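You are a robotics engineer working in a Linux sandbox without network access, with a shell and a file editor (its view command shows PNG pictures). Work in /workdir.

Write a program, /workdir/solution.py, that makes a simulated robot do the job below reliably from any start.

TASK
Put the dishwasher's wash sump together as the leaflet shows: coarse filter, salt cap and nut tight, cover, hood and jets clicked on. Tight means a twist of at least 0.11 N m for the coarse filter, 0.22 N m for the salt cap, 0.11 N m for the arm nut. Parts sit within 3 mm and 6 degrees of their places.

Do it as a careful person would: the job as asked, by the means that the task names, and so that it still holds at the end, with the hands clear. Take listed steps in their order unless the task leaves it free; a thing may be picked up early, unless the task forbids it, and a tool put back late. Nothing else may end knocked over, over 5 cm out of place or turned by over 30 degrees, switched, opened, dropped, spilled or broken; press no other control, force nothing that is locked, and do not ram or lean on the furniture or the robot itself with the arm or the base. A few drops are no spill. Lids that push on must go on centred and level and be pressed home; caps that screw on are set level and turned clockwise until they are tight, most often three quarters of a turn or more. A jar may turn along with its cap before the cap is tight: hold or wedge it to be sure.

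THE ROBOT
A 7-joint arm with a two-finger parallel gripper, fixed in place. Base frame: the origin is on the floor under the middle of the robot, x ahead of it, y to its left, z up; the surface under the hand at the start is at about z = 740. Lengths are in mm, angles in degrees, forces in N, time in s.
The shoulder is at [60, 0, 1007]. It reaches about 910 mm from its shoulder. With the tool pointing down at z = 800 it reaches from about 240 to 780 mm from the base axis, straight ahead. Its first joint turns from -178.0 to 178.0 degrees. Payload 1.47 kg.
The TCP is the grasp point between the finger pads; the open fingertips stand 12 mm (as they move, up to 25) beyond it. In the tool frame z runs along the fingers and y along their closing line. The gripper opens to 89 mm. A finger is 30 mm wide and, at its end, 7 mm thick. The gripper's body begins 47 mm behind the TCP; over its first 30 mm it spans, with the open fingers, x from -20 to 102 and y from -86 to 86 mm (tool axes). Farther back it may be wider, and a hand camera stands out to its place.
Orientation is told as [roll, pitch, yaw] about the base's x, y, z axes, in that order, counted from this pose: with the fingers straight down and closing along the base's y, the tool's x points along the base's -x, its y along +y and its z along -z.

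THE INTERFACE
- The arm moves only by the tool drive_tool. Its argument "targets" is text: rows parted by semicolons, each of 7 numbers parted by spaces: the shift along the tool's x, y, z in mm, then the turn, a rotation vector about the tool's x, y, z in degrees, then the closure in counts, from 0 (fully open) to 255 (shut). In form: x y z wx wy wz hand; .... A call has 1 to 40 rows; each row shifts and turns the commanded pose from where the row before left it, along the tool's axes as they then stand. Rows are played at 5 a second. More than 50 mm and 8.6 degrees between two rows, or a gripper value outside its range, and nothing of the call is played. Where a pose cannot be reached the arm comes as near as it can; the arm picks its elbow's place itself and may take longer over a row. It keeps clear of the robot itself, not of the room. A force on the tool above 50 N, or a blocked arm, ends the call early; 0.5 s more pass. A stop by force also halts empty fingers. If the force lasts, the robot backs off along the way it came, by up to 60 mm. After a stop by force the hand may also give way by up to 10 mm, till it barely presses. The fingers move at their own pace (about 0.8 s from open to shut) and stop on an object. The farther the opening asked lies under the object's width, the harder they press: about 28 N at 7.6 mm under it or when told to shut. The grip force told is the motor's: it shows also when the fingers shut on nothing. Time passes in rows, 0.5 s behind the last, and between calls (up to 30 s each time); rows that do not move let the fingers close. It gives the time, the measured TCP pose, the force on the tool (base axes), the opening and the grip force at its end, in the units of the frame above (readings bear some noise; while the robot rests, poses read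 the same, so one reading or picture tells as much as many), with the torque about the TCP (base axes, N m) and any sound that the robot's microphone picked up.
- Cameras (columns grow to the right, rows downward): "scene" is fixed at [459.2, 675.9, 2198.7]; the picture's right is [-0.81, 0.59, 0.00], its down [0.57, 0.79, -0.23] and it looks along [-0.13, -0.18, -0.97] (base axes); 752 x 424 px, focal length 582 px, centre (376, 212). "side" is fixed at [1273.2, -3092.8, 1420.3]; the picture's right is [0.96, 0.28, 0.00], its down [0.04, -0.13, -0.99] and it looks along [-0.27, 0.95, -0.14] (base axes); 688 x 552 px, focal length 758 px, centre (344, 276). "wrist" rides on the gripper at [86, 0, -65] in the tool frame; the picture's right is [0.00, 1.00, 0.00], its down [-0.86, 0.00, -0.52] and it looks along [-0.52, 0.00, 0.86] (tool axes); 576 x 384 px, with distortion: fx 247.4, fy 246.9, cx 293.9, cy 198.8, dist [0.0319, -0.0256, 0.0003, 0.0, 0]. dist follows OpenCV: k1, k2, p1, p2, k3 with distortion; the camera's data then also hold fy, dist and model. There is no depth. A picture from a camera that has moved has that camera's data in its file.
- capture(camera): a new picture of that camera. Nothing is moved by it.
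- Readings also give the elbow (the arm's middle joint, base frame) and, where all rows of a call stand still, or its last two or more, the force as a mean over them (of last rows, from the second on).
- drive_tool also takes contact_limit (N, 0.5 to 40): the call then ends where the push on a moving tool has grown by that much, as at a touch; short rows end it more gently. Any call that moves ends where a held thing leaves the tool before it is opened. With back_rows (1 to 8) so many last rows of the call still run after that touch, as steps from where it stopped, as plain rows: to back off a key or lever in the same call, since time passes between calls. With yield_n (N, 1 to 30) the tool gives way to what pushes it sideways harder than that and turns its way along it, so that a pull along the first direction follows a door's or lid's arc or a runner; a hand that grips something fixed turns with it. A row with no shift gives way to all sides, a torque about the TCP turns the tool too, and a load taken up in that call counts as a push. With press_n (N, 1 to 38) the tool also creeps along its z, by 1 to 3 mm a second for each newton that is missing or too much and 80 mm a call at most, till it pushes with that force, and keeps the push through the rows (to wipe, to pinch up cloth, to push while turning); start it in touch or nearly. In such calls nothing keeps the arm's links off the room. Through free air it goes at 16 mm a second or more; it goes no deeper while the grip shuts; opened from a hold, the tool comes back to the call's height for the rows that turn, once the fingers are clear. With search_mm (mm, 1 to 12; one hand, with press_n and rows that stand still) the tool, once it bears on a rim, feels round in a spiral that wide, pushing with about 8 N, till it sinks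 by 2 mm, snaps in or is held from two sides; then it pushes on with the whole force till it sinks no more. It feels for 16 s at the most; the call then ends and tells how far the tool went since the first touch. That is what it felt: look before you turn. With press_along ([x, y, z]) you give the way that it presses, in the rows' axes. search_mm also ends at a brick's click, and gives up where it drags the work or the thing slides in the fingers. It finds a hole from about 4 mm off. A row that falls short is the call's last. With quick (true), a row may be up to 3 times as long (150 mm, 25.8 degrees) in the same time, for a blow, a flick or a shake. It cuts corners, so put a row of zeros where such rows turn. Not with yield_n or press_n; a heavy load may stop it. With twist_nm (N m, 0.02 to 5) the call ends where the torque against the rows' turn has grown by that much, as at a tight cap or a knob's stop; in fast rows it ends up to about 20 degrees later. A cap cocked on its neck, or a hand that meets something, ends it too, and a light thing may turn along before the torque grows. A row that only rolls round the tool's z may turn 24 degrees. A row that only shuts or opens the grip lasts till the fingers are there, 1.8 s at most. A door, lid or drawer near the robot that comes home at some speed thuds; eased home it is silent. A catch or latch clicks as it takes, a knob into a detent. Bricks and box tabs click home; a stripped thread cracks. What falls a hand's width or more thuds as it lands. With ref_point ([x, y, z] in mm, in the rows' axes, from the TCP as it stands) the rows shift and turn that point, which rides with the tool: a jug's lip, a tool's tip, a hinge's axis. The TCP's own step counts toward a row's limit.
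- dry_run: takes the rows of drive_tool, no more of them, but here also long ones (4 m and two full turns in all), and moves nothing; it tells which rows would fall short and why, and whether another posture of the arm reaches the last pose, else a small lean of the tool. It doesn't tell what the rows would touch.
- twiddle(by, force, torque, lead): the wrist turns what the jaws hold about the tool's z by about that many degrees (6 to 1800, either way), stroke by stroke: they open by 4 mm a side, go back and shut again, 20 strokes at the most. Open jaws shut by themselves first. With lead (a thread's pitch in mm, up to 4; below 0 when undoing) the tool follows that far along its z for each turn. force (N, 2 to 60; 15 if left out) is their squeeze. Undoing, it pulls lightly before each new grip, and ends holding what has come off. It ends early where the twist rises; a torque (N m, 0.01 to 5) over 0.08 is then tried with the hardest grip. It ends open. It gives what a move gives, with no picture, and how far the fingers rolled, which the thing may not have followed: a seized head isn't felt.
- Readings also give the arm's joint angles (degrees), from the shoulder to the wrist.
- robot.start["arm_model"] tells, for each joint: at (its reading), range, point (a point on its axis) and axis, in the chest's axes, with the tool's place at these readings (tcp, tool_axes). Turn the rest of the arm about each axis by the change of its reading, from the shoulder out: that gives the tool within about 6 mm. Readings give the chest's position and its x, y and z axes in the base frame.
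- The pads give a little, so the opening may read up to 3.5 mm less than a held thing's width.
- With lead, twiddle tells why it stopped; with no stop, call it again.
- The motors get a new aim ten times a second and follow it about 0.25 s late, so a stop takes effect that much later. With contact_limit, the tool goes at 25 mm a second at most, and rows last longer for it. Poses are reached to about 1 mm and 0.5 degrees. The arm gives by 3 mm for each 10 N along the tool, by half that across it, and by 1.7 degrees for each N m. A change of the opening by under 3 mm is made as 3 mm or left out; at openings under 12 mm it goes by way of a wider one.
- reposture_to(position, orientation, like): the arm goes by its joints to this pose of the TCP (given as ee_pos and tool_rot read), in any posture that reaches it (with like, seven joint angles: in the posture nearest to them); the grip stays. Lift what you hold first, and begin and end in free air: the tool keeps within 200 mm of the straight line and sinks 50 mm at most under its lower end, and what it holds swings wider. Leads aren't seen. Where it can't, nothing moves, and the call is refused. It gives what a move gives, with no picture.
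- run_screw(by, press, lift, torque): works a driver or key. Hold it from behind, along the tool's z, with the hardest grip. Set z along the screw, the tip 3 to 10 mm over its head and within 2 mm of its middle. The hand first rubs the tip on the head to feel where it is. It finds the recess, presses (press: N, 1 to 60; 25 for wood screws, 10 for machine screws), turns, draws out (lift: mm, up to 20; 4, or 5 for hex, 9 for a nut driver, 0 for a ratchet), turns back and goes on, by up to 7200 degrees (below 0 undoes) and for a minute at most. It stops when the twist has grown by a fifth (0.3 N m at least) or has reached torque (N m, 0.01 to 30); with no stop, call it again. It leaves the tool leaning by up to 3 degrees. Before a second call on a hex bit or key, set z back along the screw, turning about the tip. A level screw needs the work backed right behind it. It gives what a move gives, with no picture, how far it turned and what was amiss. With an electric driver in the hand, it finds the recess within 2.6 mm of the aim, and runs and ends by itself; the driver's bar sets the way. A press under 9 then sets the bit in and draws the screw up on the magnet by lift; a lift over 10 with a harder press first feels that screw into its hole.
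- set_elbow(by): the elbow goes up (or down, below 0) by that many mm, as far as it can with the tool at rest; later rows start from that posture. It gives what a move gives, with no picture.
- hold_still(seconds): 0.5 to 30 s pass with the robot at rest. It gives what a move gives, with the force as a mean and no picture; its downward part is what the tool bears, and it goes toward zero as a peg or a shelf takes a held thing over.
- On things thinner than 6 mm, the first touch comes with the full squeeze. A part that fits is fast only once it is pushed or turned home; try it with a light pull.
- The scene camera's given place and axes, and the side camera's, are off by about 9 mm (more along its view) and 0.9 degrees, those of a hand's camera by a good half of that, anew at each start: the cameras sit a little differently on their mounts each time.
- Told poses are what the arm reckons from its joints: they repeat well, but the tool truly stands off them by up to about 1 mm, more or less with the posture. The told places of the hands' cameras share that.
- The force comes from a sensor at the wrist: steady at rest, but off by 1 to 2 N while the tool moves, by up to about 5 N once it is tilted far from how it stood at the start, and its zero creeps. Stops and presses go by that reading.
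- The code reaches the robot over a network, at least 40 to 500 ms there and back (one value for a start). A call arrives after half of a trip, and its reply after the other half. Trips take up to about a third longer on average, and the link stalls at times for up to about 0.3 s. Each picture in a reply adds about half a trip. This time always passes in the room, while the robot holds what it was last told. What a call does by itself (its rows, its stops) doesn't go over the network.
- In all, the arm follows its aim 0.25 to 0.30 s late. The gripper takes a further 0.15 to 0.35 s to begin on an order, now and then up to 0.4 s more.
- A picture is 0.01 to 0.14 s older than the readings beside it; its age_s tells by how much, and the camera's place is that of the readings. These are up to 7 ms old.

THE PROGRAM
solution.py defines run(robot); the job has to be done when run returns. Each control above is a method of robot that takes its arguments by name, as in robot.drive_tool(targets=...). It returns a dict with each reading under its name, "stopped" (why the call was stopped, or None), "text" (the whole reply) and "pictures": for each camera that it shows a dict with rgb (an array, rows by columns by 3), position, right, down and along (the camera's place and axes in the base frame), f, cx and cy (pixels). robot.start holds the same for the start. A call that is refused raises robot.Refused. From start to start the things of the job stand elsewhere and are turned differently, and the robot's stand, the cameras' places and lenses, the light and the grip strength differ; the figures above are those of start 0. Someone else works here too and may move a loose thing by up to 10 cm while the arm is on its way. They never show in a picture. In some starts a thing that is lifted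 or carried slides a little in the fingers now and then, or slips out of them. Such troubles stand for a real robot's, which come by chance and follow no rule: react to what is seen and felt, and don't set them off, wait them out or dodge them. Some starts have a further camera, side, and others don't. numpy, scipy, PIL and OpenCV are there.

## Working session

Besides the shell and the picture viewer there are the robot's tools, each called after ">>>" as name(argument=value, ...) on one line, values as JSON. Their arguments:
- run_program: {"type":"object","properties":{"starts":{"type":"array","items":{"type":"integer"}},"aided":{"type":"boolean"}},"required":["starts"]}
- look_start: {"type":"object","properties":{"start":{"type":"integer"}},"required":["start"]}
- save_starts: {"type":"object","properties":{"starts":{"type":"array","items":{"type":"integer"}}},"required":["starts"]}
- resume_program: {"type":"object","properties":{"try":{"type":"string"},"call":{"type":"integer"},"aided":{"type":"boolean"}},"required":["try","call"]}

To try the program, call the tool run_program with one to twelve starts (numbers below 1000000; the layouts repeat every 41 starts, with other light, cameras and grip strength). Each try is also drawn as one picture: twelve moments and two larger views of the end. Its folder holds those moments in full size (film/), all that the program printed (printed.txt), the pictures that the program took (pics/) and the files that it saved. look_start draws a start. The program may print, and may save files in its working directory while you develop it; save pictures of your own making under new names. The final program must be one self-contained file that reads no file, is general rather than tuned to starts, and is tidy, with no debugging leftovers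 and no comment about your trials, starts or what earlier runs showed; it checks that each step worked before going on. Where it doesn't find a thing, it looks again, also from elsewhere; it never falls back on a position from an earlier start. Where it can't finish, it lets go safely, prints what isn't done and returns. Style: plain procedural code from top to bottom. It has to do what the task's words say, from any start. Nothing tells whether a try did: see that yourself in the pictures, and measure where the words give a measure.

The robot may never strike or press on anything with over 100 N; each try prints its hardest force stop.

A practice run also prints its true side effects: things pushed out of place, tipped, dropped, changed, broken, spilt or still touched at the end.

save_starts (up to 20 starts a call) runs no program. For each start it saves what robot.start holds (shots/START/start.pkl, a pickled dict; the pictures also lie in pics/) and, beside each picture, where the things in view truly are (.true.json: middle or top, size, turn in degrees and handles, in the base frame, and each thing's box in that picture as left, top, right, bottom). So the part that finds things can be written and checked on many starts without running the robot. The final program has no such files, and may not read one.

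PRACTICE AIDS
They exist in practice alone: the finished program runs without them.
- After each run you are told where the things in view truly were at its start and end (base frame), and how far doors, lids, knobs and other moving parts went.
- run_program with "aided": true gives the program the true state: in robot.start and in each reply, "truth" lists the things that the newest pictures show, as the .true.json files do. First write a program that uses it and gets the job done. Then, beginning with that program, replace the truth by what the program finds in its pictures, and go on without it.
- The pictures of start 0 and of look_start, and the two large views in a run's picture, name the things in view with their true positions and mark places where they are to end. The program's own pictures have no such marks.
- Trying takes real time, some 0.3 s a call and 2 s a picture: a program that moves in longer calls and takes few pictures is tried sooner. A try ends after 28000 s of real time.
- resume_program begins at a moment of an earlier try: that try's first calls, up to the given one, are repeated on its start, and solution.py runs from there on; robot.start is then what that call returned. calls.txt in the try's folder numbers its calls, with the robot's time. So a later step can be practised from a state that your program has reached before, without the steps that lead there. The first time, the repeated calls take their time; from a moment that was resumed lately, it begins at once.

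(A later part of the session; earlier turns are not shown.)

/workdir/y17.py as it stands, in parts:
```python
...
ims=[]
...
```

```bash
cd /workdir; cat src/f_search.py; cat src/g_zhunt.py
```

```text
# ---------------------------------------------------------------- finding the parts

def add_tints(view, table=None, area=None):
    """Give the view its colours against the table's; if not given, they are taken from that area, or the work area."""
    logs = np.log(cv2.GaussianBlur(view.rgb.astype(np.float32), (0, 0), 0.8) + 8)
    tints = logs @ np.array([[1 / 3, 1, -0.5], [1 / 3, 0, 1], [1 / 3, -1, -0.5]], np.float32)
    if table is None:
        pixels = project(view, on_sump(*np.mgrid[-200:160:8, -370:340:8].reshape(2, -1)) if area is None else area)
        table = np.median(sample(tints, pixels)[sample(view.clear, pixels) > 0.5], axis=0)
    view.table = table
    view.tints = np.dstack([(tints - table) * view.clear[..., None], view.clear])
    return view


def likeness(kind, tints, slack=1.0):
    """How well these colours suit a kind of part, from 0 to 1."""
    colour = np.array(COLOURS[kind])
    spread = slack * (np.array([0.25, 0.12, 0.05]) + 0.2 * np.linalg.norm(colour[1:]) * np.array([0.3, 1, 0.6]))
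    return np.exp(-0.5 * (((tints - colour) / spread) ** 2).sum(-1))


def colour_score(thing, views, shifts=np.zeros((1, 3))):
    """How well the pictures' colour suits the thing (1 at best), for each shift of it."""
    total = sum(sample(view.tints, shifted_pixels(view, outline(thing, view)[2], shifts)).sum(1) for view in views)
    return likeness(thing.kind, total[:, :3] / (total[:, 3:] + 1e-3)) * (total[:, 3] > 3)


def best_match(choices, views, shifts):
    """The likeliest of these poses of a thing, each tried at all the shifts."""
    scores = np.array([edge_score(choice, views, shifts) * colour_score(choice, views, shifts) ** 0.2
                       for choice in choices])
    index, shift = np.unravel_index(scores.argmax(), scores.shape)
    best = make_thing(choices[index].kind, choices[index].foot + shifts[shift], choices[index].axes)
    best.score = scores.max()
    return best


def grid_of(*lines):
    """All sums of one vector from each line; a line is a direction, how far it goes either way, and its step."""
    shifts = np.zeros((1, 3))
    for way, span, step in lines:
        shifts = (shifts[:, None] + np.arange(-span, span + 0.01, step)[:, None] * way).reshape(-1, 3)
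    return shifts


def views_of(point, views, margin=15):
    size = np.array(views[0].rgb.shape[1::-1])
    return [view for view in views if (abs(project(view, point) - size / 2) < size / 2 + margin).all()]


def peg_evidence(arm, views):
    """Above zero where the middle peg is on the arm's +x blade; on the other, three nozzles look alike."""
    patch, total = grid_of((arm.axes[:, 0], 5, 0.5), (arm.axes[:, 1], 5, 0.5)) + 16 * arm.axes[:, 2], 0.0
    for view in views:
        for side in (-1, 1):
            along = side * np.array([NOZZLES[3], PEGS[1], NOZZLES[4]])
            pixels = project(view, arm.foot + patch + along[:, None, None] * arm.axes[:, 0])
            if sample(view.clear, pixels).min() > 0.9:
                inner, spot, outer = (values - np.median(values) for values in sample(view.tone, pixels).mean(2))
                nozzle = (inner + outer) / 2
                if inner @ outer > 0.5 * np.linalg.norm(inner) * np.linalg.norm(outer):
                    oddness = ((spot - nozzle) ** 2).sum() / (nozzle ** 2).sum()
                    total += side * np.clip(np.log(oddness / 0.3), -1.5, 1.5)
    return total


def turn_arm(arm, views, angles):
    """Turn the spray arm about its hub to where its blades and pegs are seen."""
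    choices = [make_thing(arm.kind, arm.foot, turned(angle) @ arm.axes) for angle in angles]
    arm.axes = max(choices, key=lambda choice: edge_score(choice, views)[0]).axes
    refine(arm, views, np.eye(3)[:2], [UP])
    if peg_evidence(arm, views) < 0:
        arm.axes = arm.axes @ turned(180)
    return refine(arm, views, np.eye(3)[:2], [UP])


def candidates(kind, heights, places, views, count):
    """The likeliest spots for a part that stands upright within 20 mm of the places, at one of these heights."""
    shifts, found = level_shifts(20, 2), []
    for place in places:
        near = views_of(place, views)
        for height in heights if near else []:
            thing = make_thing(kind, place + height * UP)
            thing.shown = lambda points: np.hypot(*points.T[:2]) < 60
            colour = colour_score(thing, near, shifts)
            likely = colour > 0.02
            if likely.any():
                scores = edge_score(thing, near, shifts[likely]) * colour[likely] ** 0.2
                found.append((scores.max(), make_thing(kind, thing.foot + shifts[likely][scores.argmax()])))
    best = [thing for _, thing in sorted(found, key=lambda entry: -entry[0])[:count]]
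    for thing in best:
        near = views_of(thing.foot, views, 60)
        if kind == "spray arm":
            turn_arm(thing, near, np.arange(0, 180, 1.5))
        else:
            refine(thing, near, np.eye(3)[:2])
        thing.score *= colour_score(thing, near)[0] ** 0.2
    return sorted(best, key=lambda thing: -thing.score)


def footprint(thing):
    """Upright columns that cover the thing, as rows of x, y, radius and the height of the top."""
    radius, height = size_of(thing.kind)
    if thing.kind == "spray arm":
        along = np.linspace(-136, 136, 19)
        centres = middle(thing) + along[:, None] * thing.axes[:, 0]
        return np.column_stack([centres[:, :2], 21.7 - 0.07 * abs(along), centres[:, 2] + 15])
    upright, flat = abs(thing.axes[2, 2]), np.hypot(*thing.axes[:2, 2])
    x, y, z = middle(thing)
    return np.array([[x, y, np.hypot(radius, flat * height / 2), z + upright * height / 2 + flat * radius]])


def overlap(one, other):
    a, b = footprint(one), footprint(other)
    return (np.linalg.norm(a[:, None, :2] - b[:, :2], axis=2) < a[:, None, 2] + b[:, 2] - 5).any()


def mistaken(thing):
    """Whether a match rests on the edges of a part that is known to be there."""
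    own = points_of(thing)
    return any((cKDTree(points_of(other)).query(own)[0] < 4.5).mean() > 0.42
               or np.linalg.norm(middle(thing) - middle(other)) < 9
               for other in W.loose + W.fitted if other.kind not in SEALS)


def find_leaflet(views):
    """The middle of the leaflet's lower edge in the sump's frame, and its turn."""
    along = np.r_[np.linspace(-205, 205, 42), np.repeat([-210, 210], 14)]
    up = np.r_[np.zeros(42), np.tile(np.linspace(5, 135, 14), 2)]
    inward = np.array([[0, 1]] * 42 + [[1, 0]] * 14 + [[-1, 0]] * 14)
    u, v = np.mgrid[130:250:2.5, -70:120:3.0].reshape(2, -1)
    best = (-1.0, None)
    for turn in np.arange(-14.0, 14.1, 1.0):
        sheet = np.array([direction(W.sump[3] + turn + 90), 0.454 * direction(W.sump[3] + turn) + 0.891 * UP])
        contrast = 0
        for view in views:
            outside, inside = (sample(view.tints, shifted_pixels(
                view, on_sump(190, 0) + (np.column_stack([along, up]) + side * inward) @ sheet,
                on_sump(u - 190, v) - W.sump[:3])) for side in (-2.5, 2.5))
            seen = (outside[..., 3] > 0.99) & (inside[..., 3] > 0.99)
            contrast = contrast + (seen * np.clip((inside - outside) @ [0.3, -1, 2, 0], -0.2, 0.2)).sum(1)
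        index = contrast.argmax()
        best = max(best, (contrast[index], (u[index], v[index], turn)))
    return best[1]


def find_parts(views, wanted, least=0.22, places=None):
    """Share out the likeliest spots near these places, or on the work area, among the wanted kinds of part."""
    if places is None:
        u, v = np.mgrid[-200:281:40, -360:341:40].reshape(2, -1)
        places = on_sump(u, v)[(abs(u) > 55) | (abs(v) > 90)]
    spots = []
    for kind in set(wanted):
        heights = (RAIL_HEIGHT, 0) if kind in RINGS else (0,)
        spots += candidates(kind, heights, places, views, 4 + 2 * wanted.count(kind))
    found = []
    for spot in sorted(spots, key=lambda thing: -thing.score):
        u, v, _ = in_sump(spot.foot)
        if (spot.score > least and (abs(u) > 75 or abs(v) > 110)
                and sum(thing.kind == spot.kind for thing in found) < wanted.count(spot.kind)
                and not any(overlap(spot, thing) for thing in found + W.loose)):
            found.append(spot)
    return found


def look_down(u, v, distance=300):
    """A view of the table from straight above that point."""
    heading = W.sump[3]
    poses = [(pose_to_see(on_sump(u, v), distance, heading, lean), heading, lean) for lean in (LOOK_LEAN, 24, 16, 8, 0)]
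    travel(*next((pose for pose in poses if in_reach(pose[0], tool_axes(*pose[1:]), 14)), poses[-1]), FULL_OPENING)
    return add_tints(look())


def survey(shift=0):
    """Pictures from above of the whole work area."""
    return [look_down(u + shift, v + shift)
            for u, v in ((-110, -250), (90, -250), (90, 0), (90, 250), (-110, 250), (-110, 0), (-10, -40))]


def rails_under_rings():
    """The rails, by the places of the rings on them; None if that cannot be told."""
    rings = {thing.kind: thing.foot for thing in W.loose if thing.kind in RINGS and in_sump(thing.foot)[2] > 5}
    if len(rings) < 2:
        return None
    order = [kind for kind in RINGS if kind in rings]
    along = unit(rings[order[0]] - rings[order[-1]])
    centre = rings[order[0]] - {"pump seal": 79, "salt seal": -5}[order[0]] * along
    return make_thing("rails", centre - RAIL_HEIGHT * UP, turned(azimuth(along)))


def follow_rails(views):
    """Find the rails again near where they were, since a touch may shift them."""
    near = [softened(view, 0.8) for view in views_of(W.rails.foot, views)]
    best, found = 0.2, W.rails
    for angle in np.arange(-20, 20.1, 1.0) if near else []:
        rails = make_thing("rails", W.rails.foot, turned(angle) @ W.rails.axes)
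        shifts = grid_of((rails.axes[:, 0], 40, 4), (rails.axes[:, 1], 39, 1.5))
        scores = edge_score(rails, near, shifts)
        if scores.max() > best:
            best, found = scores.max(), make_thing("rails", rails.foot + shifts[scores.argmax()], rails.axes)
    note('rails', in_sump(found.foot).round(1), round(azimuth(found.axes[:, 0]) - W.sump[3], 1), round(best, 2))
    W.rails = found



# ---------------------------------------------------------------- finding a part that was moved or dropped

def covered(view, things):
    """The pixels that these things take up in a view."""
    mask = np.zeros(view.clear.shape, np.uint8)
    for thing in things:
        if thing.kind in SEALS:
            ring = thing.foot + circle(size_of(thing.kind)[0] - 2, 2, 24)[0] @ thing.axes.T
            cv2.polylines(mask, [np.round(project(view, ring)).astype(np.int32)], True, 1, 4)
        else:
            cv2.fillConvexPoly(mask, cv2.convexHull(np.round(project(view, points_of(thing))).astype(np.int32)), 1)
    return cv2.dilate(mask, np.ones((5, 5), np.uint8))


def edge_strength(view):
    return np.sqrt((view.gx ** 2 + view.gy ** 2).mean(2))


def evidence(kind, view, before):
    """For each pixel, whether it shows the part: an edge that is new, near its colour, and on no other part."""
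    table = on_sump(*np.mgrid[-200:201:40, -360:361:40].reshape(2, -1))
    table = table[in_picture(view, table)]
    warp = cv2.findHomography(project(before, table), project(view, table))[0]
    old = np.where(before.clear > 0, edge_strength(before) * (1 - covered(before, W.first_stock)), 9)
    old = cv2.warpPerspective(cv2.dilate(old, np.ones((3, 3), np.uint8)), warp, old.shape[::-1], borderValue=9)
    strength = edge_strength(view)
    found = np.clip(2 * (strength - 1.5 * old - np.median(strength)), 0, 1) * view.clear
    found *= 0.2 + cv2.dilate(likeness(kind, view.tints[..., :3], 1.5), np.ones((5, 5), np.uint8))
    found *= 1 - 0.85 * covered(view, W.loose + W.fitted)
    return cv2.GaussianBlur(np.dstack([found, view.clear]), (0, 0), 2 + 0.5 * size_of(kind)[0])


def likely_places(kind, views, count):
    """Where the part's middle may be, by all the views together."""
    radius, height = size_of(kind)
    span = np.hypot(radius, height / 2)
    places = on_sump(*np.mgrid[-212:290:4, -420:346:4, min(radius, height / 2):125:6].reshape(3, -1))
    gap = cKDTree(obstacles()).query(places, distance_upper_bound=span + 3)[0]
    places = places[((places[:, 2] < W.sump[2] + span) | (gap < span + 3)) & (gap > min(radius, height / 2) - 4)]
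    padded = np.concatenate([places, places[:-len(places) % 1000]]).reshape(-1, 1000, 3)
    total = sum(sample(evidence(kind, view, before), project(view, padded)) * in_picture(view, padded)[..., None]
                for view, before in zip(views, W.first_views)).reshape(-1, 2)[:len(places)]
    scores, found = total[:, 0] / (total[:, 1] + 0.7), []
    for _ in range(count):
        found.append(places[scores.argmax()])
        note("  likely", in_sump(found[-1]).round(), round(scores.max(), 3), miss(make_thing(kind, found[-1] - height / 2 * UP)))
        scores[np.linalg.norm(places[:, :2] - found[-1][:2], axis=1) < span + 10] = 0
    return found


def in_picture(view, points):
    size = np.array(view.rgb.shape[1::-1])
    return (abs(project(view, points) - size / 2) < size / 2).all(-1)


def look_round(place, count=3, distances=(185, 215, 250)):
    """Views of a place from different sides, each from the first of these distances that leaves room."""
    points, poses = obstacles(), []
    points = points[np.linalg.norm(points[:, :2] - place[:2], axis=1) < 400]
    tree = cKDTree(points)
    for heading in bearing(place) + np.arange(-150, 151, 30.0):
        for lean in (-10, 5, 20, 35):
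            for distance in distances:
                position, axes = pose_to_see(place, distance, heading, lean), tool_axes(heading, lean)
                if (position[2] - hand_depth(axes, 40) > W.sump[2] + CARRY_HEIGHT
                        and pose_margin(points, position, axes, [FULL_OPENING]) > 12):
                    sight = axes @ [0.518, 0, -0.856]
                    hidden = tree.query(place + np.arange(24, 130, 4.0)[:, None] * sight)[0].min() < 7
                    poses.append((sight, 0.002 * distance + hidden, (position, heading, lean)))
                    break
    chosen = []
    for _ in range(min(count, len(poses))):
        chosen.append(max(poses, key=lambda pose: min([np.linalg.norm(pose[0] - other[0]) for other in chosen],
                                                      default=-pose[0][2]) - pose[1]))
    views = []
    for _, _, pose in sorted(chosen, key=lambda entry: entry[2][1]):
        try:
            travel(*pose, FULL_OPENING)
        except NoWay:
            continue
        views.append(add_tints(look(), W.table))
    return views


def softened(view, width):
    return SimpleNamespace(**{**vars(view), "edges": cv2.GaussianBlur(view.edges, (0, 0), width)})


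def all_attitudes(kind):
    """Turns that point a round part's axis in all directions, about 12 degrees apart."""
    return [turned(swing) @ turned(tilt, [0, 1, 0]) for tilt in np.arange(0, 91 if kind in ONE_WAY_UP else 181, 11.25)
            for swing in np.linspace(0, 360, 1 + int(30 * np.sin(np.radians(tilt))), endpoint=False)]


def settle(thing, views):
    """Fit all of a thing's pose, and make it exact where it evidently stands on the table."""
    refine(thing, views, np.eye(3), np.eye(3) if thing.kind == "spray arm" else thing.axes.T[:2], (5, 4, 3, 2, 1.5))
    if thing.kind in REVERSIBLE and tilt_of(thing) > 90:
        thing = flipped(thing)
    low = points_of(thing)[:, 2].min() - W.sump[2]
    if low < 3.5:
        if np.hypot(*thing.axes[:2, 2]) * max(size_of(thing.kind)[0], 14) < 3.3:
            thing = pointed(thing, np.sign(thing.axes[2, 2]) * UP)
        thing.foot = thing.foot + (W.sump[2] - points_of(thing)[:, 2].min()) * UP
    refine(thing, views, np.eye(3)[:2], [UP] if thing.kind == "spray arm" or 1 < tilt_of(thing) < 179 else [])
    thing.score *= colour_score(thing, views)[0] ** 0.1
    return thing


def match_any_way(kind, place, views):
    """The pose of a round part near a place, whichever way it lies."""
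    step = 1.8 + 0.09 * size_of(kind)[0]
    soft = [softened(view, 0.8 * step) for view in views]
    shifts = grid_of(*((way, 4 * step, step) for way in np.eye(3)))
    upright, rough = make_thing(kind, place - size_of(kind)[1] / 2 * UP), []
    for attitude in all_attitudes(kind):
        thing = swung(upright, attitude)
        above = points_of(thing)[:, 2].min() + shifts[:, 2] > W.sump[2] - 1 - step
        if above.any():
            rough.append(best_match([thing], soft, shifts[above]))
    rough = sorted(rough, key=lambda thing: -thing.score)[:14]
    soft = [softened(view, 1.2) for view in views]
    fits = [settle(best_match([thing], soft, shifts / 4), views) for thing in rough]
    if place[2] < W.sump[2] + np.hypot(*size_of(kind)) + 3:
        standing = make_thing(kind, [*place[:2], W.sump[2]])
        fits += [settle(best_match([thing], views, level_shifts(10, 0.5)), views)
                 for thing in (standing, flipped(standing))[:1 if kind in ONE_WAY_UP else 2]]
    best = max(fits, key=lambda thing: thing.score, default=None)
    if best and kind not in ONE_WAY_UP:
        other = settle(best_match([flipped(best)], soft, shifts / 3), views)
        note("  flip %.2f %.2f" % (best.score, other.score))
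        best = max(best, other, key=lambda thing: thing.score)
    return best


def inspect(kind, place):
    """Look at a place from close by; returns the part as it lies there, or None."""
    views = look_round(place)
    thing = match_any_way(kind, place, views) if views else None
    if thing: note("inspect", kind, in_sump(middle(thing)).round(), "tilt %.0f score %.2f" % (tilt_of(thing), thing.score), miss(thing))
    return thing if thing and thing.score > 0.36 and not mistaken(thing) else None


def hunt_arm(views):
    """The spray arm, on the table or across other things."""
    places = on_sump(*np.mgrid[-200:241:40, -340:341:40].reshape(2, -1))
    for arm in candidates("spray arm", (0, 15, 30, 45, 60), places, views, 10)[:2]:
        close = views_of(arm.foot, views, 60) + look_round(middle(arm))
        pitches = [swung(arm, turned(pitch, arm.axes[:, 1])) for pitch in np.arange(-30, 31, 2.0)]
        arm = best_match(pitches, [softened(view, 1.5) for view in close], grid_of(*((way, 8, 2) for way in np.eye(3))))
        arm = turn_arm(settle(arm, close), close, [0])
        note("inspect arm", in_sump(middle(arm)).round(), "tilt %.0f score %.2f" % (tilt_of(arm), arm.score), miss(arm))
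        if arm.score > 0.28:
            return arm
    return None


def hunt(kind, views, first):
    """Look closely at three places where a part seems to be, from that one of the likeliest on; returns it, or None."""
    if kind == "spray arm":
        return hunt_arm(views)
    found = []
    for place in likely_places(kind, views, first + 3)[first:]:
        thing = inspect(kind, place)
        if thing:
            failures = sum(np.linalg.norm(tried[:2] - thing.foot[:2]) < 40 for tried, _ in W.blocked)
            thing.score *= 0.6 ** max(0, failures - 1)
            found.append(thing)
            if thing.score > 0.4:
                break
    return max(found, key=lambda thing: thing.score, default=None)


def still_there(thing, views):
    """False where the views take in a part's place and do not show the part."""
    if not views_of(middle(thing), views, -25):
        return True
    least = 0.15 if thing.kind == "impeller" else 0.25
    return best_match([thing], views_of(middle(thing), views), level_shifts(2, 1)).score > least


def missing_kinds():
    missing = list(PROFILES) + 2 * ["spray jet"]
    for thing in W.loose + W.fitted:
        missing.remove(thing.kind)
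    return missing


def search_back():
    """Look for missing parts in the shade at the back of the table, on either side of the leaflet."""
    u, v, turn = W.leaflet
    places = on_sump(*np.mgrid[280:401:40, -400:341:40].reshape(2, -1))
    places = places[reach(places.T) < 900]
    aside = (places - on_sump(u, v)) @ direction(W.sump[3] + turn + 90)
    for area in places[aside < -215], places[aside > 215]:
        if len(area) > 2 and missing_kinds():
            views = [add_tints(view, area=area) for view in look_round(area.mean(0), 2, (280, 250, 220))]
            W.loose += find_parts(views, missing_kinds(), 0.35, area) if views else []
            note("back", in_sump(area.mean(0)).round(), len(views), missing_kinds(), [(t.kind, in_sump(t.foot).round().tolist(), round(t.score, 2)) for t in W.loose if in_sump(t.foot)[0] > 250])


def take_stock():
    """Find the leaflet and the loose parts, as they stand at the start."""
    W.first_views = survey()
    W.leaflet = find_leaflet(W.first_views)
    W.table = np.median([view.table for view in W.first_views], axis=0)
    W.loose = find_parts(W.first_views, missing_kinds())
    W.rails = rails_under_rings()
    search_back()
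    W.first_stock = [make_thing(thing.kind, thing.foot, thing.axes) for thing in W.loose]
    note("leaflet", W.leaflet, [(t.kind, in_sump(t.foot).round().tolist(), round(t.score, 2)) for t in W.loose if t.score < 0.5], len(W.loose))


def look_again(needed):
    """Check that the loose parts lie where they did, and find those that do not; the needed kind must turn up."""
    views = survey()
    if W.rails:
        follow_rails(views)
    W.loose = [thing for thing in W.loose if still_there(thing, views)]
    note("missing", missing_kinds(), W.tumbled)
    moved = [kind for kind in missing_kinds() if kind not in W.tumbled]
    W.loose += find_parts(views, moved)
    W.tumbled.update(moved)
    for first, shift in ((0, -35), (3, 30)):
        for kind in missing_kinds():
            if not first or kind == needed:
                W.loose += filter(None, [hunt(kind, views, first)])
        if not any(thing.kind == needed for thing in W.loose):
            W.loose += find_parts(survey(shift), [needed], 0.3)
        if not any(thing.kind == needed for thing in W.loose):
            search_back()
        if any(thing.kind == needed for thing in W.loose):
            return
    raise NotFound("the %s was not found" % needed)
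```

```bash
cd /workdir; ls runs/058_start159/pics | grep wrist.png | tr '\n' ' '; cat y17.py; cat > y18.py <<'E'
import sys, cv2, numpy as np
d=sys.argv[1]; ims=[]
for n in sys.argv[2:]:
    im=cv2.imread(f'{d}/pics/{n}_wrist.png'); cv2.putText(im,n,(5,20),0,0.7,(0,255,255),2); ims.append(im)
while len(ims)%3: ims.append(ims[0]*0)
cv2.imwrite('m.png',np.vstack([np.hstack(ims[i:i+3]) for i in range(0,len(ims),3)]))
E
python y18.py runs/058_start159 202 210 215 220 231 233 237 241 244
```

```text
000_wrist.png 004_wrist.png 007_wrist.png 010_wrist.png 013_wrist.png 016_wrist.png 020_wrist.png 024_wrist.png 026_wrist.png 029_wrist.png 031_wrist.png 035_wrist.png 037_wrist.png 042_wrist.png 044_wrist.png 050_wrist.png 053_wrist.png 058_wrist.png 062_wrist.png 066_wrist.png 072_wrist.png 074_wrist.png 077_wrist.png 086_wrist.png 096_wrist.png 099_wrist.png 110_wrist.png 121_wrist.png 124_wrist.png 133_wrist.png 158_wrist.png 160_wrist.png 177_wrist.png 187_wrist.png 196_wrist.png 202_wrist.png 211_wrist.png 219_wrist.png 222_wrist.png 233_wrist.png 241_wrist.png 247_wrist.png 252_wrist.png 264_wrist.png 266_wrist.png 270_wrist.png 274_wrist.png 277_wrist.png 283_wrist.png 285_wrist.png 287_wrist.png 291_wrist.png 295_wrist.png 301_wrist.png 303_wrist.png 305_wrist.png 312_wrist.png 315_wrist.png 317_wrist.png 320_wrist.png 324_wrist.png 327_wrist.png 332_wrist.png 335_wrist.png 340_wrist.png 343_wrist.png 347_wrist.png 352_wrist.png 355_wrist.png 360_wrist.png 363_wrist.png 367_wrist.png 370_wrist.png 374_wrist.png 380_wrist.png 382_wrist.png 386_wrist.png 392_wrist.png 394_wrist.png 397_wrist.png 400_wrist.png 403_wrist.png 408_wrist.png 410_wrist.png 413_wrist.png 420_wrist.png import sys,cv2,numpy as np
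ims=[]
for a in sys.argv[1:]:
    R,I=a.split(':')
    for i in I.split(','):
        im=cv2.resize(cv2.imread('runs/%s/pics/%s_wrist.png'%(R,i))[70:300,170:420],None,fx=1.5,fy=1.5,interpolation=cv2.INTER_CUBIC); cv2.putText(im,i,(5,25),0,0.8,(0,255,255),2); ims.append(im)
n=4
while len(ims)%n: ims.append(0*ims[0])
cv2.imwrite('m.png',np.vstack([np.hstack(ims[k:k+n]) for k in range(0,len(ims),n)]))[ WARN:0@0.028] global loadsave.cpp:275 findDecoder imread_('runs/058_start159/pics/210_wrist.png'): can't open/read file: check file path/integrity
[ WARN:0@0.028] global loadsave.cpp:275 findDecoder imread_('runs/058_start159/pics/215_wrist.png'): can't open/read file: check file path/integrity
[ WARN:0@0.028] global loadsave.cpp:275 findDecoder imread_('runs/058_start159/pics/220_wrist.png'): can't open/read file: check file path/integrity
[ WARN:0@0.028] global loadsave.cpp:275 findDecoder imread_('runs/058_start159/pics/231_wrist.png'): can't open/read file: check file path/integrity
[ WARN:0@0.038] global loadsave.cpp:275 findDecoder imread_('runs/058_start159/pics/237_wrist.png'): can't open/read file: check file path/integrity
[ WARN:0@0.049] global loadsave.cpp:275 findDecoder imread_('runs/058_start159/pics/244_wrist.png'): can't open/read file: check file path/integrity
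Traceback (most recent call last):
  File "/workdir/y18.py", line 6, in <module>
    cv2.imwrite('m.png',np.vstack([np.hstack(ims[i:i+3]) for i in range(0,len(ims),3)]))
                                   ~~~~~~~~~^^^^^^^^^^^^
ValueError: all the input arrays must have same number of dimensions, but the array at index 0 has 3 dimension(s) and the array at index 1 has 1 dimension(s)
```

View /workdir/m.png

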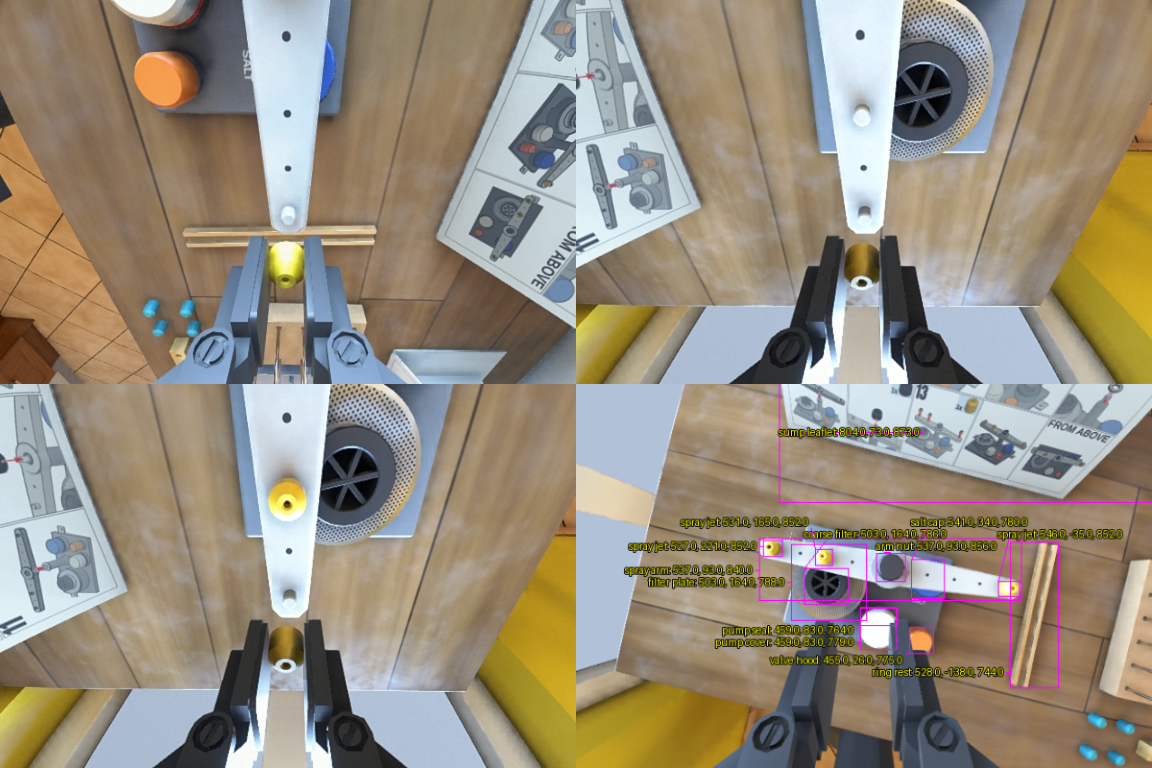

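```bash
cd /workdir; python y18.py runs/058_start159 222 233 241 247 252 264 266 270 274; sed -n 200,230p runs/058_start159/calls.txt | tr '\n' ';'
```

```text
200 399.9 s reposture_to;201 400.8 s drive_tool;202 400.9 s capture;203 402.3 s drive_tool;204 404.0 s drive_tool;205 405.1 s drive_tool;206 406.2 s drive_tool;207 409.1 s drive_tool;208 410.4 s drive_tool;209 411.9 s drive_tool;210 412.1 s capture;211 413.6 s drive_tool;212 414.6 s drive_tool;213 415.7 s drive_tool;214 417.2 s drive_tool;215 417.4 s capture;216 418.9 s drive_tool;217 420.0 s drive_tool;218 421.1 s drive_tool;219 422.6 s drive_tool;220 422.7 s capture;221 423.5 s drive_tool;222 425.4 s drive_tool;223 427.7 s drive_tool;224 431.7 s drive_tool;225 433.0 s reposture_to;226 434.1 s reposture_to;227 435.8 s drive_tool;228 437.1 s reposture_to;229 438.8 s drive_tool;230 440.1 s reposture_to;
```

View /workdir/m.png

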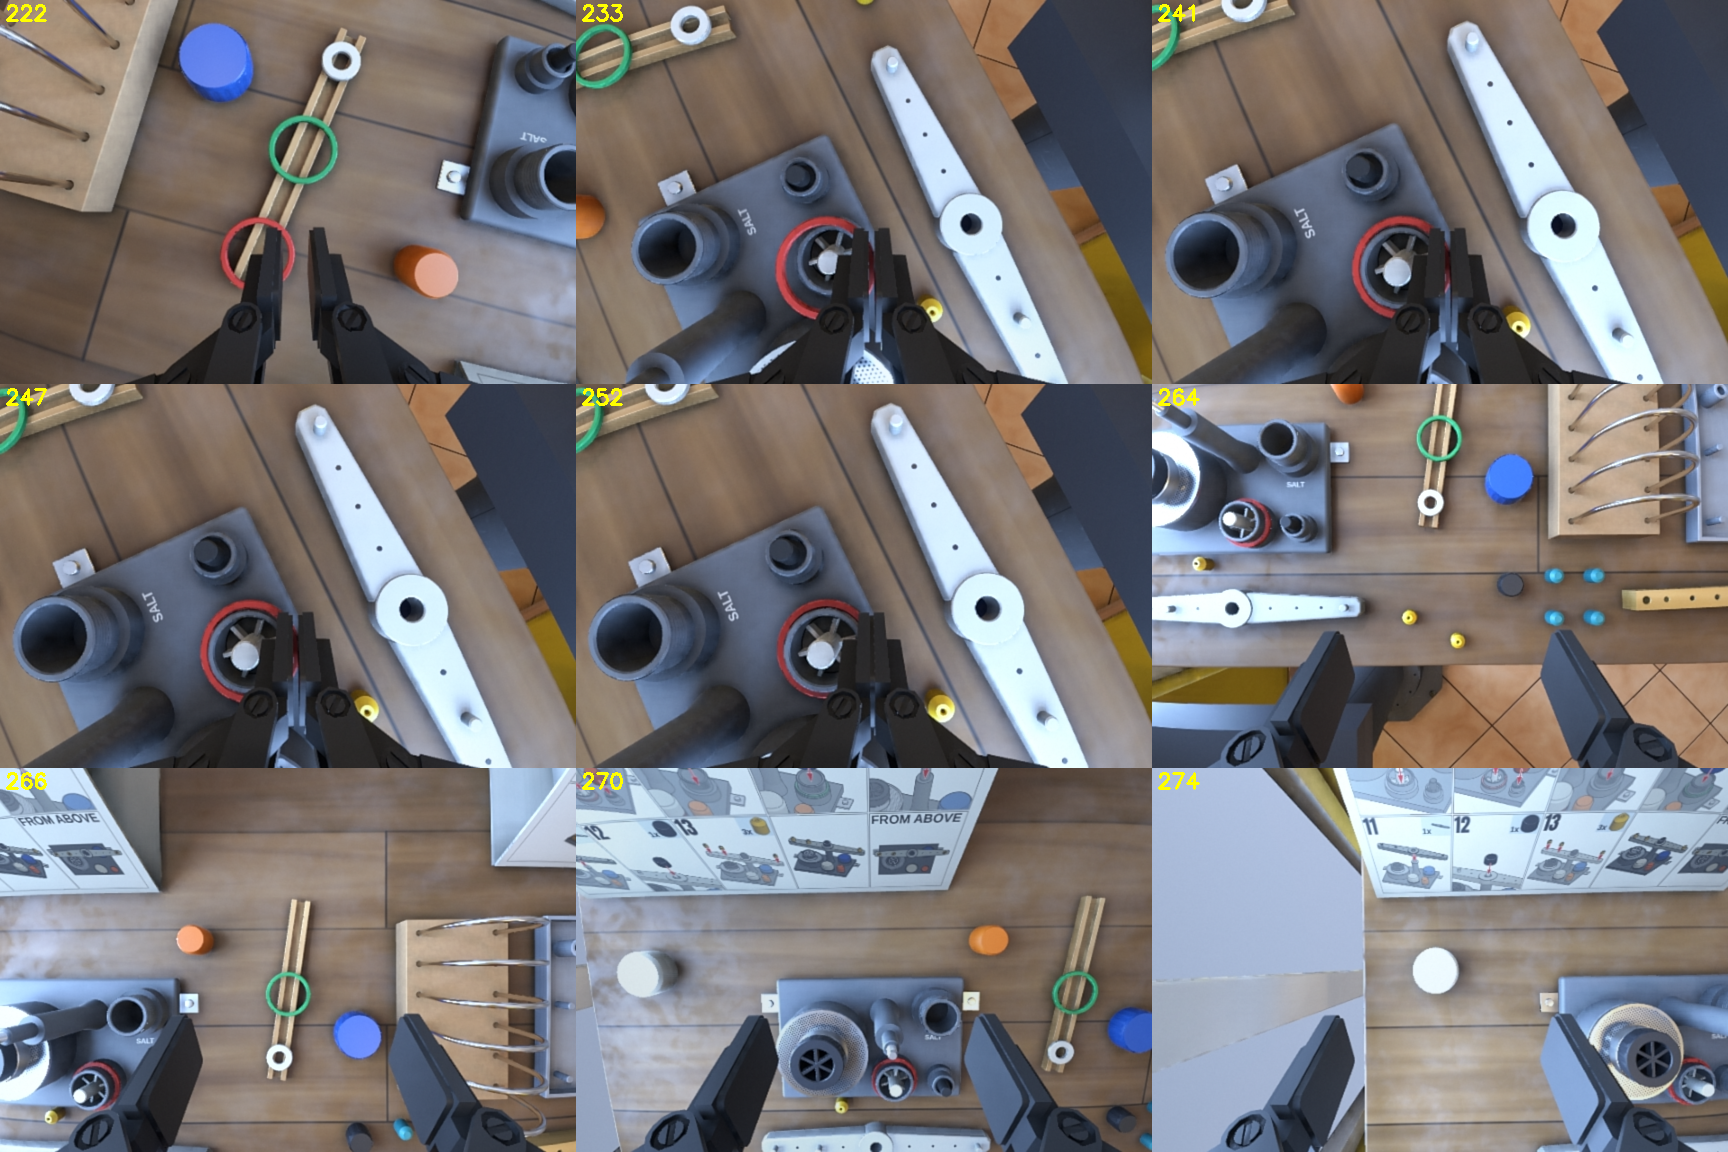

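```bash
cd /workdir; cat src/a_head.py src/b_motion.py; cat src/dev.py src/zz_dev.py; cat mk.sh; cat e45.py
```

```text
"""Assembles the dishwasher's wash sump in the order of its leaflet.

Lengths are in mm, angles in degrees, forces in N.  A tool pose is a position, a heading (the
compass direction of the hand camera's side) and a lean (of the fingers toward that side).
The sump's frame has u toward the leaflet, v along the sump to the left and z up from the table.
A thing's pose is its foot (the middle of its underside) and its axes.
"""
from functools import lru_cache
from itertools import product
from types import SimpleNamespace

import cv2
import numpy as np
from scipy.optimize import least_squares
from scipy.spatial import cKDTree
from scipy.spatial.transform import Rotation

UP = np.array([0.0, 0.0, 1.0])
SHOULDER = np.array([60.0, 0.0, 1007.0])
TABLE_Z = 740.0
FULL_OPENING = 88.7
LOOK_LEAN = 31.0        # at which the hand camera looks straight down
MAX_SWING = 158.0       # heading against the arm's own bearing that the last joint allows
NEAR_MAST = 95.0        # from this turn of the first joint on, the arm comes near the robot's mast

# Bosses of the sump: u, v, height of the rim, inner radius of the rim.
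BOSSES = {
    "bowl": (0.0, 54.9, 43.3, 45.8),
    "pump": (-44.1, -26.3, 33.3, 18.3),
    "valve": (-48.2, -83.4, 31.3, 9.5),
    "salt": (37.8, -75.4, 43.3, 16.8),
    "tower": (33.8, -16.8, 84.1, 13.1),
}

# What the hand keeps clear of: the bosses, as radius, height and bore, and blocks in the sump's frame,
# as the ranges of u and v, the height, and the spacing of the points that stand for them.
COLUMNS = (("bowl", 50, 43, 46), ("bowl", 46, 43, 46), ("bowl", 27, 24, 0), ("pump", 27, 22, 0), ("pump", 22, 33, 0),
           ("valve", 14, 31, 0), ("salt", 26, 26, 0), ("salt", 22, 43, 0),
           ("tower", 13.5, 84, 0), ("tower", 7, 105, 0), ("tower", 4.5, 118, 0))
BLOCKS = (
    (-75.5, 75.5, -110.5, 110.5, 12, 7), (33, 57, -132, 132, 8, 10),        # the sump's base and its clamps
    (-700, 300, 390, 391, 560, 25), (470, 471, -500, 390, 400, 30),         # the walls
    (-66, 142, -490, -372, 30, 14), (-54, 94, -478, -384, 80, 14),          # the neighbouring kit
    (-54, 94, -465, -395, 113, 14), (-190, -105, -450, -366, 20, 14), (205, 405, -548, -488, 265, 20),
)
LEAFLET_UNSEEN = (140, 20, 0)       # till it has been seen, the hand keeps clear of it as if it stood this near

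# Half of each part's section, as (radius, height) corners.
PROFILES = {
    "fine filter": ((20.6, 0), (23.8, 0), (23.8, 45.6), (20.8, 45.6)),
    "filter plate": ((24.7, 0), (27, 0), (27, 4.4), (49.3, 4.4), (49.6, 7.3), (27.5, 7), (27.3, 18.9), (24.7, 18.6)),
    "coarse filter": ((16.5, 0), (19, 0), (19.8, 36), (26.8, 36), (26.5, 47.6), (17, 47.6)),
    "check valve": ((0, 0), (8.7, 0), (9, 15.8), (6, 21), (5.6, 31.9), (0, 31.9)),
    "impeller": ((2, 0), (17.1, 0), (17.1, 1.6), (7, 2), (7, 34), (0, 34)),
    "pump seal": ((22.7, 0), (26.6, 0), (26.6, 3.6), (22.6, 3.6)),
    "valve hood": ((13.3, 0), (16.3, 0), (16.4, 26.1), (14.3, 29), (0, 29), (0, 26), (13.3, 26)),
    "pump cover": ((22, 0), (25.9, 0), (26.1, 22.1), (23.4, 26), (0, 26), (0, 23), (22, 23)),
    "salt seal": ((21.9, 0), (25.6, 0), (25.6, 3.6), (21.8, 3.6)),
    "salt cap": ((22, 0), (25.9, 0), (25.9, 18.2), (24.5, 20), (0, 20), (0, 17), (22, 17)),
    "bearing ring": ((7.6, 0), (14.7, 0), (14.8, 3.6), (7.3, 3.6)),
    "spray arm": ((7.2, 0), (21.7, 0), (21.7, 18), (7.2, 18)),
    "arm nut": ((4, 0), (13.9, 0), (14.1, 15.5), (12.1, 18), (0, 18), (0, 14), (4, 14)),
    "spray jet": ((4.7, 0), (7.7, 0), (8, 12), (4.4, 16), (1.6, 16), (1.8, 10), (4.7, 10)),
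}
# Colours against the table's: log brightness, red over blue, green over both.
COLOURS = {
    "fine filter": (0.2, -0.16, 0), "filter plate": (0.3, -0.26, 0), "coarse filter": (-0.32, -0.4, -0.03),
    "check valve": (-0.5, -0.33, -0.02), "impeller": (0.22, -0.19, 0.01), "pump seal": (-0.04, 0.65, -0.32),
    "valve hood": (-0.06, 0.95, 0.06), "pump cover": (0.48, -0.18, 0.01), "salt seal": (0.02, -0.47, 0.47),
    "salt cap": (-0.05, -1.07, -0.07), "bearing ring": (0.55, -0.16, 0.02), "spray arm": (0.55, -0.26, 0.02),
    "arm nut": (-0.46, -0.22, -0.02), "spray jet": (0.24, 0.66, 0.33),
}
RINGS = ("pump seal", "salt seal", "bearing ring")
REVERSIBLE = RINGS + ("fine filter",)    # the same either way up
ONE_WAY_UP = REVERSIBLE + ("filter plate",)     # not looked for upside down
RAIL_HEIGHT = 9.0       # the rings come on a pair of rails
PEGS = (-128.0, 72.0, 128.0)            # along the spray arm, for the jets
NOZZLES = (-100.0, -72.0, -42.0, 42.0, 100.0)

# How a part is gripped: the width between the fingers, the height of their tips over its foot,
# and the height of the point that they hold when it has tipped over.
GRIPS = {
    "fine filter": (47.3, 30, 23), "filter plate": (55, 10, 14), "coarse filter": (53.5, 38.5, 42),
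    "check valve": (11.6, 22, 27), "impeller": (13.6, 24, 5), "pump seal": (4, 0.5, 2), "valve hood": (32.3, 10, 14),
    "pump cover": (51.8, 8, 12), "salt seal": (4, 0.5, 2), "salt cap": (52, 5, 10), "bearing ring": (29, 0.5, 2),
    "spray arm": (43.2, 4, 10), "arm nut": (27.6, 6, 9), "spray jet": (15.9, 4, 7),
}
LEAN_RANGE = (-35.0, 62.0)      # beyond it the camera or the wrist would meet the table
SEALS = {"pump seal": -115.0, "salt seal": 95.0}    # with the heading on the sump at which each is laid
SEAL_LEAN = 35.0        # a soft seal is pinched by its wall, with a corner of the fingers
CARRY_HEIGHT = 58.0     # clears every loose part, wherever it has been put
NO_HEADWAY = 28.0       # the cost of a grasp that leaves a part on its side
TRIES = 12              # for each step

W = SimpleNamespace()   # what is known about the robot and the work


class Mishap(Exception):
    """Something went wrong that a fresh look and another try may put right."""


class NotFound(Mishap):
    """A part did not turn up in any look."""


class NoWay(Mishap):
    """A move was not begun, for want of room."""


# ---------------------------------------------------------------- moving the arm

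def wrap(angle):
    return (angle + 180.0) % 360.0 - 180.0


def unit(vectors):
    return vectors / (np.linalg.norm(vectors, axis=-1, keepdims=True) + 1e-9)


def direction(angle):
    return np.array([np.cos(np.radians(angle)), np.sin(np.radians(angle)), 0.0])


def bearing(point):
    return np.degrees(np.arctan2(point[1] - SHOULDER[1], point[0] - SHOULDER[0]))


def reach(point):
    return np.hypot(point[0] - SHOULDER[0], point[1] - SHOULDER[1])


def tool_axes(heading, lean=0.0):
    """The tool's x, y and z as columns."""
    c, s = np.cos(np.radians(lean)), np.sin(np.radians(lean))
    x, z = c * direction(heading) + s * UP, s * direction(heading) - c * UP
    return np.column_stack([x, np.cross(z, x), z])


def heading_and_lean(axes):
    heading = np.degrees(np.arctan2(axes[0, 1], -axes[1, 1]))
    return heading, np.degrees(np.arctan2(axes[2, 0], -axes[2, 2]))


def measured_pose():
    turn = Rotation.from_euler("xyz", W.reading["tool_rot"], degrees=True).as_matrix()
    return np.array(W.reading["ee_pos"], float), turn @ np.diag([-1.0, 1.0, -1.0])


def tip_length(opening):
    """How far the fingertips stand beyond the TCP."""
    return np.interp(opening, [0, 16, 26, 37, 47, 58, 68, 78, 89],
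                     [24.4, 25.3, 25.2, 24.6, 23.4, 21.6, 19.4, 16.6, 12.5])


def counts(opening):
    return int(np.clip(round(255 * (1 - opening / FULL_OPENING)), 0, 255))


def joint_angles(position, axes):
    """The arm's posture for a pose, with the elbow up, and the distance from shoulder to wrist."""
    x, y, z = axes.T
    flange = position - 247 * z - SHOULDER
    forearm = unit(flange)
    for _ in range(5):
        offset = unit(forearm - (forearm @ z) * z)
        wrist = flange - 76 * offset
        span, outward = np.linalg.norm(wrist), unit(wrist * [1, 1, 0])
        rise = np.arcsin(wrist[2] / span)
        slope = rise - np.arccos(np.clip((span ** 2 + 34716) / (702.4 * span), -1, 1)) - 0.2225
        forearm = np.cos(slope) * outward + np.sin(slope) * UP
    upper = 1.3935 - rise - np.arccos(np.clip((span ** 2 - 34716) / (595.4 * span), -1, 1))
    left = np.cross(UP, outward)
    return np.degrees([np.arctan2(outward[1], outward[0]), upper, 0, np.pi / 2 - slope - upper,
                       np.arctan2(z @ left, z @ np.cross(left, forearm)), np.arccos(forearm @ z),
                       -np.arctan2(offset @ y, offset @ x)]), span


def in_reach(position, axes, spare=8.0):
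    """Whether the arm gets to this pose with its wrist well bent and its joints within range."""
    angles, span = joint_angles(position, axes)
    return (138 + spare < span < 649 - spare and abs(angles[4]) < 108 - spare
            and angles[5] > 8 + spare and abs(angles[6]) < 168 - spare)


def reposture(position, axes, share=1.0):
    """Go to a pose by the joints, that share of the way to the posture with the elbow up."""
    angles = Rotation.from_matrix(axes @ np.diag([-1.0, 1.0, -1.0])).as_euler("xyz", degrees=True)
    like = share * joint_angles(position, axes)[0] + (1 - share) * np.array(W.reading["joint angles"])
    W.reading = W.robot.reposture_to(position=position.tolist(), orientation=angles.tolist(), like=like.tolist())
    W.position, W.axes = position, axes
    check_hold()


def raise_elbow():
    """The elbow drifts sideways as the tool moves about: bring it back up, in stages that keep the tool still."""
    before = np.inf
    while 12 < abs(W.reading["joint angles"][2]) < before - 5:
        before = abs(W.reading["joint angles"][2])
        try:
            reposture(W.position, W.axes, min(1.0, 18 / before))
        except W.robot.Refused:
            note("REFUSED")
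            return
    if abs(W.reading["joint angles"][2]) > 35: note("ELBOW", W.reading["joint angles"])


def check_hold():
    if W.held and ("left the tool" in str(W.reading["stopped"]) or W.reading["width"] < min(0.55 * W.grip_width, 6)):
        kind, W.held = W.held.kind, None
        W.tumbled.add(kind)
        raise Mishap("the %s slipped out of the fingers" % kind)


def drive(poses, **options):
    """Play a list of (position, axes) as rows; returns why it stopped early, or None."""
    for first in range(0, len(poses), 40):
        rows = []
        for position, axes in poses[first:first + 40]:
            shift = W.axes.T @ (position - W.position)
            turn = Rotation.from_matrix(W.axes.T @ axes).as_rotvec(degrees=True)
            rows.append(" ".join("%.3f" % x for x in [*shift, *turn]) + " %d" % W.closure)
            W.position, W.axes = position, axes
        W.reading = W.robot.drive_tool(targets="; ".join(rows), **options)
        W.heard += str(W.reading.get("heard") or "")
        if W.reading.get("heard"): note("heard", W.reading["heard"])
        stopped = W.reading["stopped"]
        if stopped:
            if "as was asked" not in stopped: note("STOP", stopped[:70], W.reading["width"], W.reading["ee_pos"], W.reading["wrist_force"])
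            W.position, W.axes = measured_pose()
        check_hold()
        if stopped:
            return stopped
    return None


def path_from(start, heading0, lean0, position, heading, lean, step):
    """Poses along a straight line that bends round the robot, with the wrist within its range."""
    heading0 = bearing(start) + wrap(heading0 - bearing(start))
    heading = bearing(position) + wrap(heading - bearing(position))
    swing0, swing = heading0 - bearing(start), heading - bearing(position)
    nearest = min(reach(start), reach(position), 300.0)
    t = np.linspace(0, 1, 201)
    points = start + t[:, None] * (position - start)
    flat = points[:, :2] - SHOULDER[:2]
    points[:, :2] = SHOULDER[:2] + flat * np.maximum(1, nearest / np.hypot(*flat.T))[:, None]
    headings = heading0 + t * (heading - heading0)
    limit = max(abs(swing0), abs(swing), MAX_SWING)
    headings = np.clip(headings, bearing(points.T) - limit, bearing(points.T) + limit)
    leans = lean0 + t * (lean - lean0)
    cost = np.maximum(np.linalg.norm(np.diff(points, axis=0), axis=1) / step,
                      np.hypot(np.diff(headings), np.diff(leans)) / 7.5)
    cost = np.r_[0, np.cumsum(cost + 1e-9)]
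    marks = np.linspace(0, cost[-1], int(np.ceil(cost[-1])) + 1)[1:]
    table = np.column_stack([np.interp(marks, cost, x) for x in (*points.T, headings, leans)])
    return [(row[:3], tool_axes(row[3], row[4])) for row in table]


def move(position, heading=None, lean=None, step=40.0, **options):
    """Move along a line and come to rest; returns why it stopped early, or None."""
    now = heading_and_lean(W.axes)
    poses = path_from(W.position, *now, np.array(position, float), now[0] if heading is None else heading,
                      now[1] if lean is None else lean, step)
    return drive(poses + poses[-1:], **options)


def correct_pose(tolerance):
    """In free air, take out what is left between the pose asked for and the pose reached."""
    goal = W.position, *heading_and_lean(W.axes)
    for _ in range(2):
        position, axes = measured_pose()
        miss, askew = position - goal[0], np.degrees(Rotation.from_matrix(axes.T @ W.axes).magnitude())
        if np.hypot(*miss[:2]) < tolerance and abs(miss[2]) < 0.7 and askew < 0.6:
            return
        W.position, W.axes = W.position + 0.7 * miss, W.axes if askew < 0.6 else axes
        move(*goal)
    if np.linalg.norm(measured_pose()[0] - goal[0]) > 3:
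        raise Mishap("the arm does not reach its pose")


def set_opening(opening):
    W.closure = counts(opening)
    drive([(W.position, W.axes)])
    return W.reading["width"]


def force():
    return np.array(W.reading["wrist_force"], float)

import pickle
LOG = []
np.set_printoptions(suppress=True, legacy='1.25')
NOTES=[]
def say(*a,end='\n'): NOTES.append(' '.join(map(str,a))+end)
def note(*a):
    say('[%.0f]' % W.reading['clock'], *a)
    if a[0] in ('FAILED',): print(NOTES[-1][:110].strip())
def miss(thing):
    T=[t for t in getattr(W,'truth',None) or [] if t['name'].replace('pump imp','imp')==thing.kind]
    if not T: return ''
    t=min(T,key=lambda t:np.linalg.norm(t['centre']-middle(thing)))
    c=middle(thing)+(3*UP if thing.kind=='spray arm' else 0)
    return 'TRUE%s t%s'%((np.array(t['centre'])-c).round(1),t['tilt'])+(' y%.0f'%wrap(t['yaw']+180-W.sump[3]) if thing.kind=='spray arm' else '')
def look():
    r = W.robot.capture(camera="wrist")
    v = make_view(r["pictures"]["wrist"])
    W.truth = r.get('truth')
    p=dict(r["pictures"]["wrist"]); p['rgb']=cv2.imencode('.png',p['rgb'])[1]
    import sys, copy
    LOG.append(dict(picture=p, reading={k:W.reading[k] for k in ('ee_pos','tool_rot','width','clock','joint angles')}, truth=r.get('truth'), tag=getattr(W,'tag','')+' '+sys._getframe(1).f_code.co_name,
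        state=copy.deepcopy({k:[SimpleNamespace(kind=t.kind,foot=t.foot,axes=t.axes) for t in x] if k in ('loose','fitted') else x for k,x in vars(W).items() if k not in ('robot','reading','truth','first_views')})))
    v.index = len(LOG)-1
    return v
def dump(**kw):
    open('notes.txt','w').write(''.join(NOTES))
    pickle.dump(dict(log=LOG, mount=W.mount, sump=getattr(W,'sump',None), **kw), open('log.pkl','wb'))
def begin(robot):
    W.robot, W.reading, W.closure, W.mount, W.tag = robot, robot.start, 0, np.zeros(6), ''
    W.position, W.axes = measured_pose()
    LOG.clear(); NOTES.clear()


true_run = run
def run(robot):
    LOG.clear(); NOTES.clear(); W.tag = ''
    try:
        true_run(robot)
        note("END", len(W.fitted)); look()
    except Exception:
        import traceback
        say(traceback.format_exc()); print("CRASH", traceback.format_exc()[-200:])
    finally:
        dump()
cd /workdir && cat src/[a-y]_*.py src/dev.py src/z_run.py src/zz_dev.py $1 > solution.py && python -m pyflakes solution.py 2>/dev/null | grep -v "redefinition\|unused"; python -c "import solution"
STEPS = [STEPS[5], STEPS[8]]
TRIES = 3
true_fetch = fetch
def fetch(kind):
    if kind not in W.done:
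        W.done.append(kind)
        true_fetch(kind); check_grip(); set_aside()
        true_fetch(kind); check_grip(); set_aside()
    true_fetch(kind)
W.done = []
```

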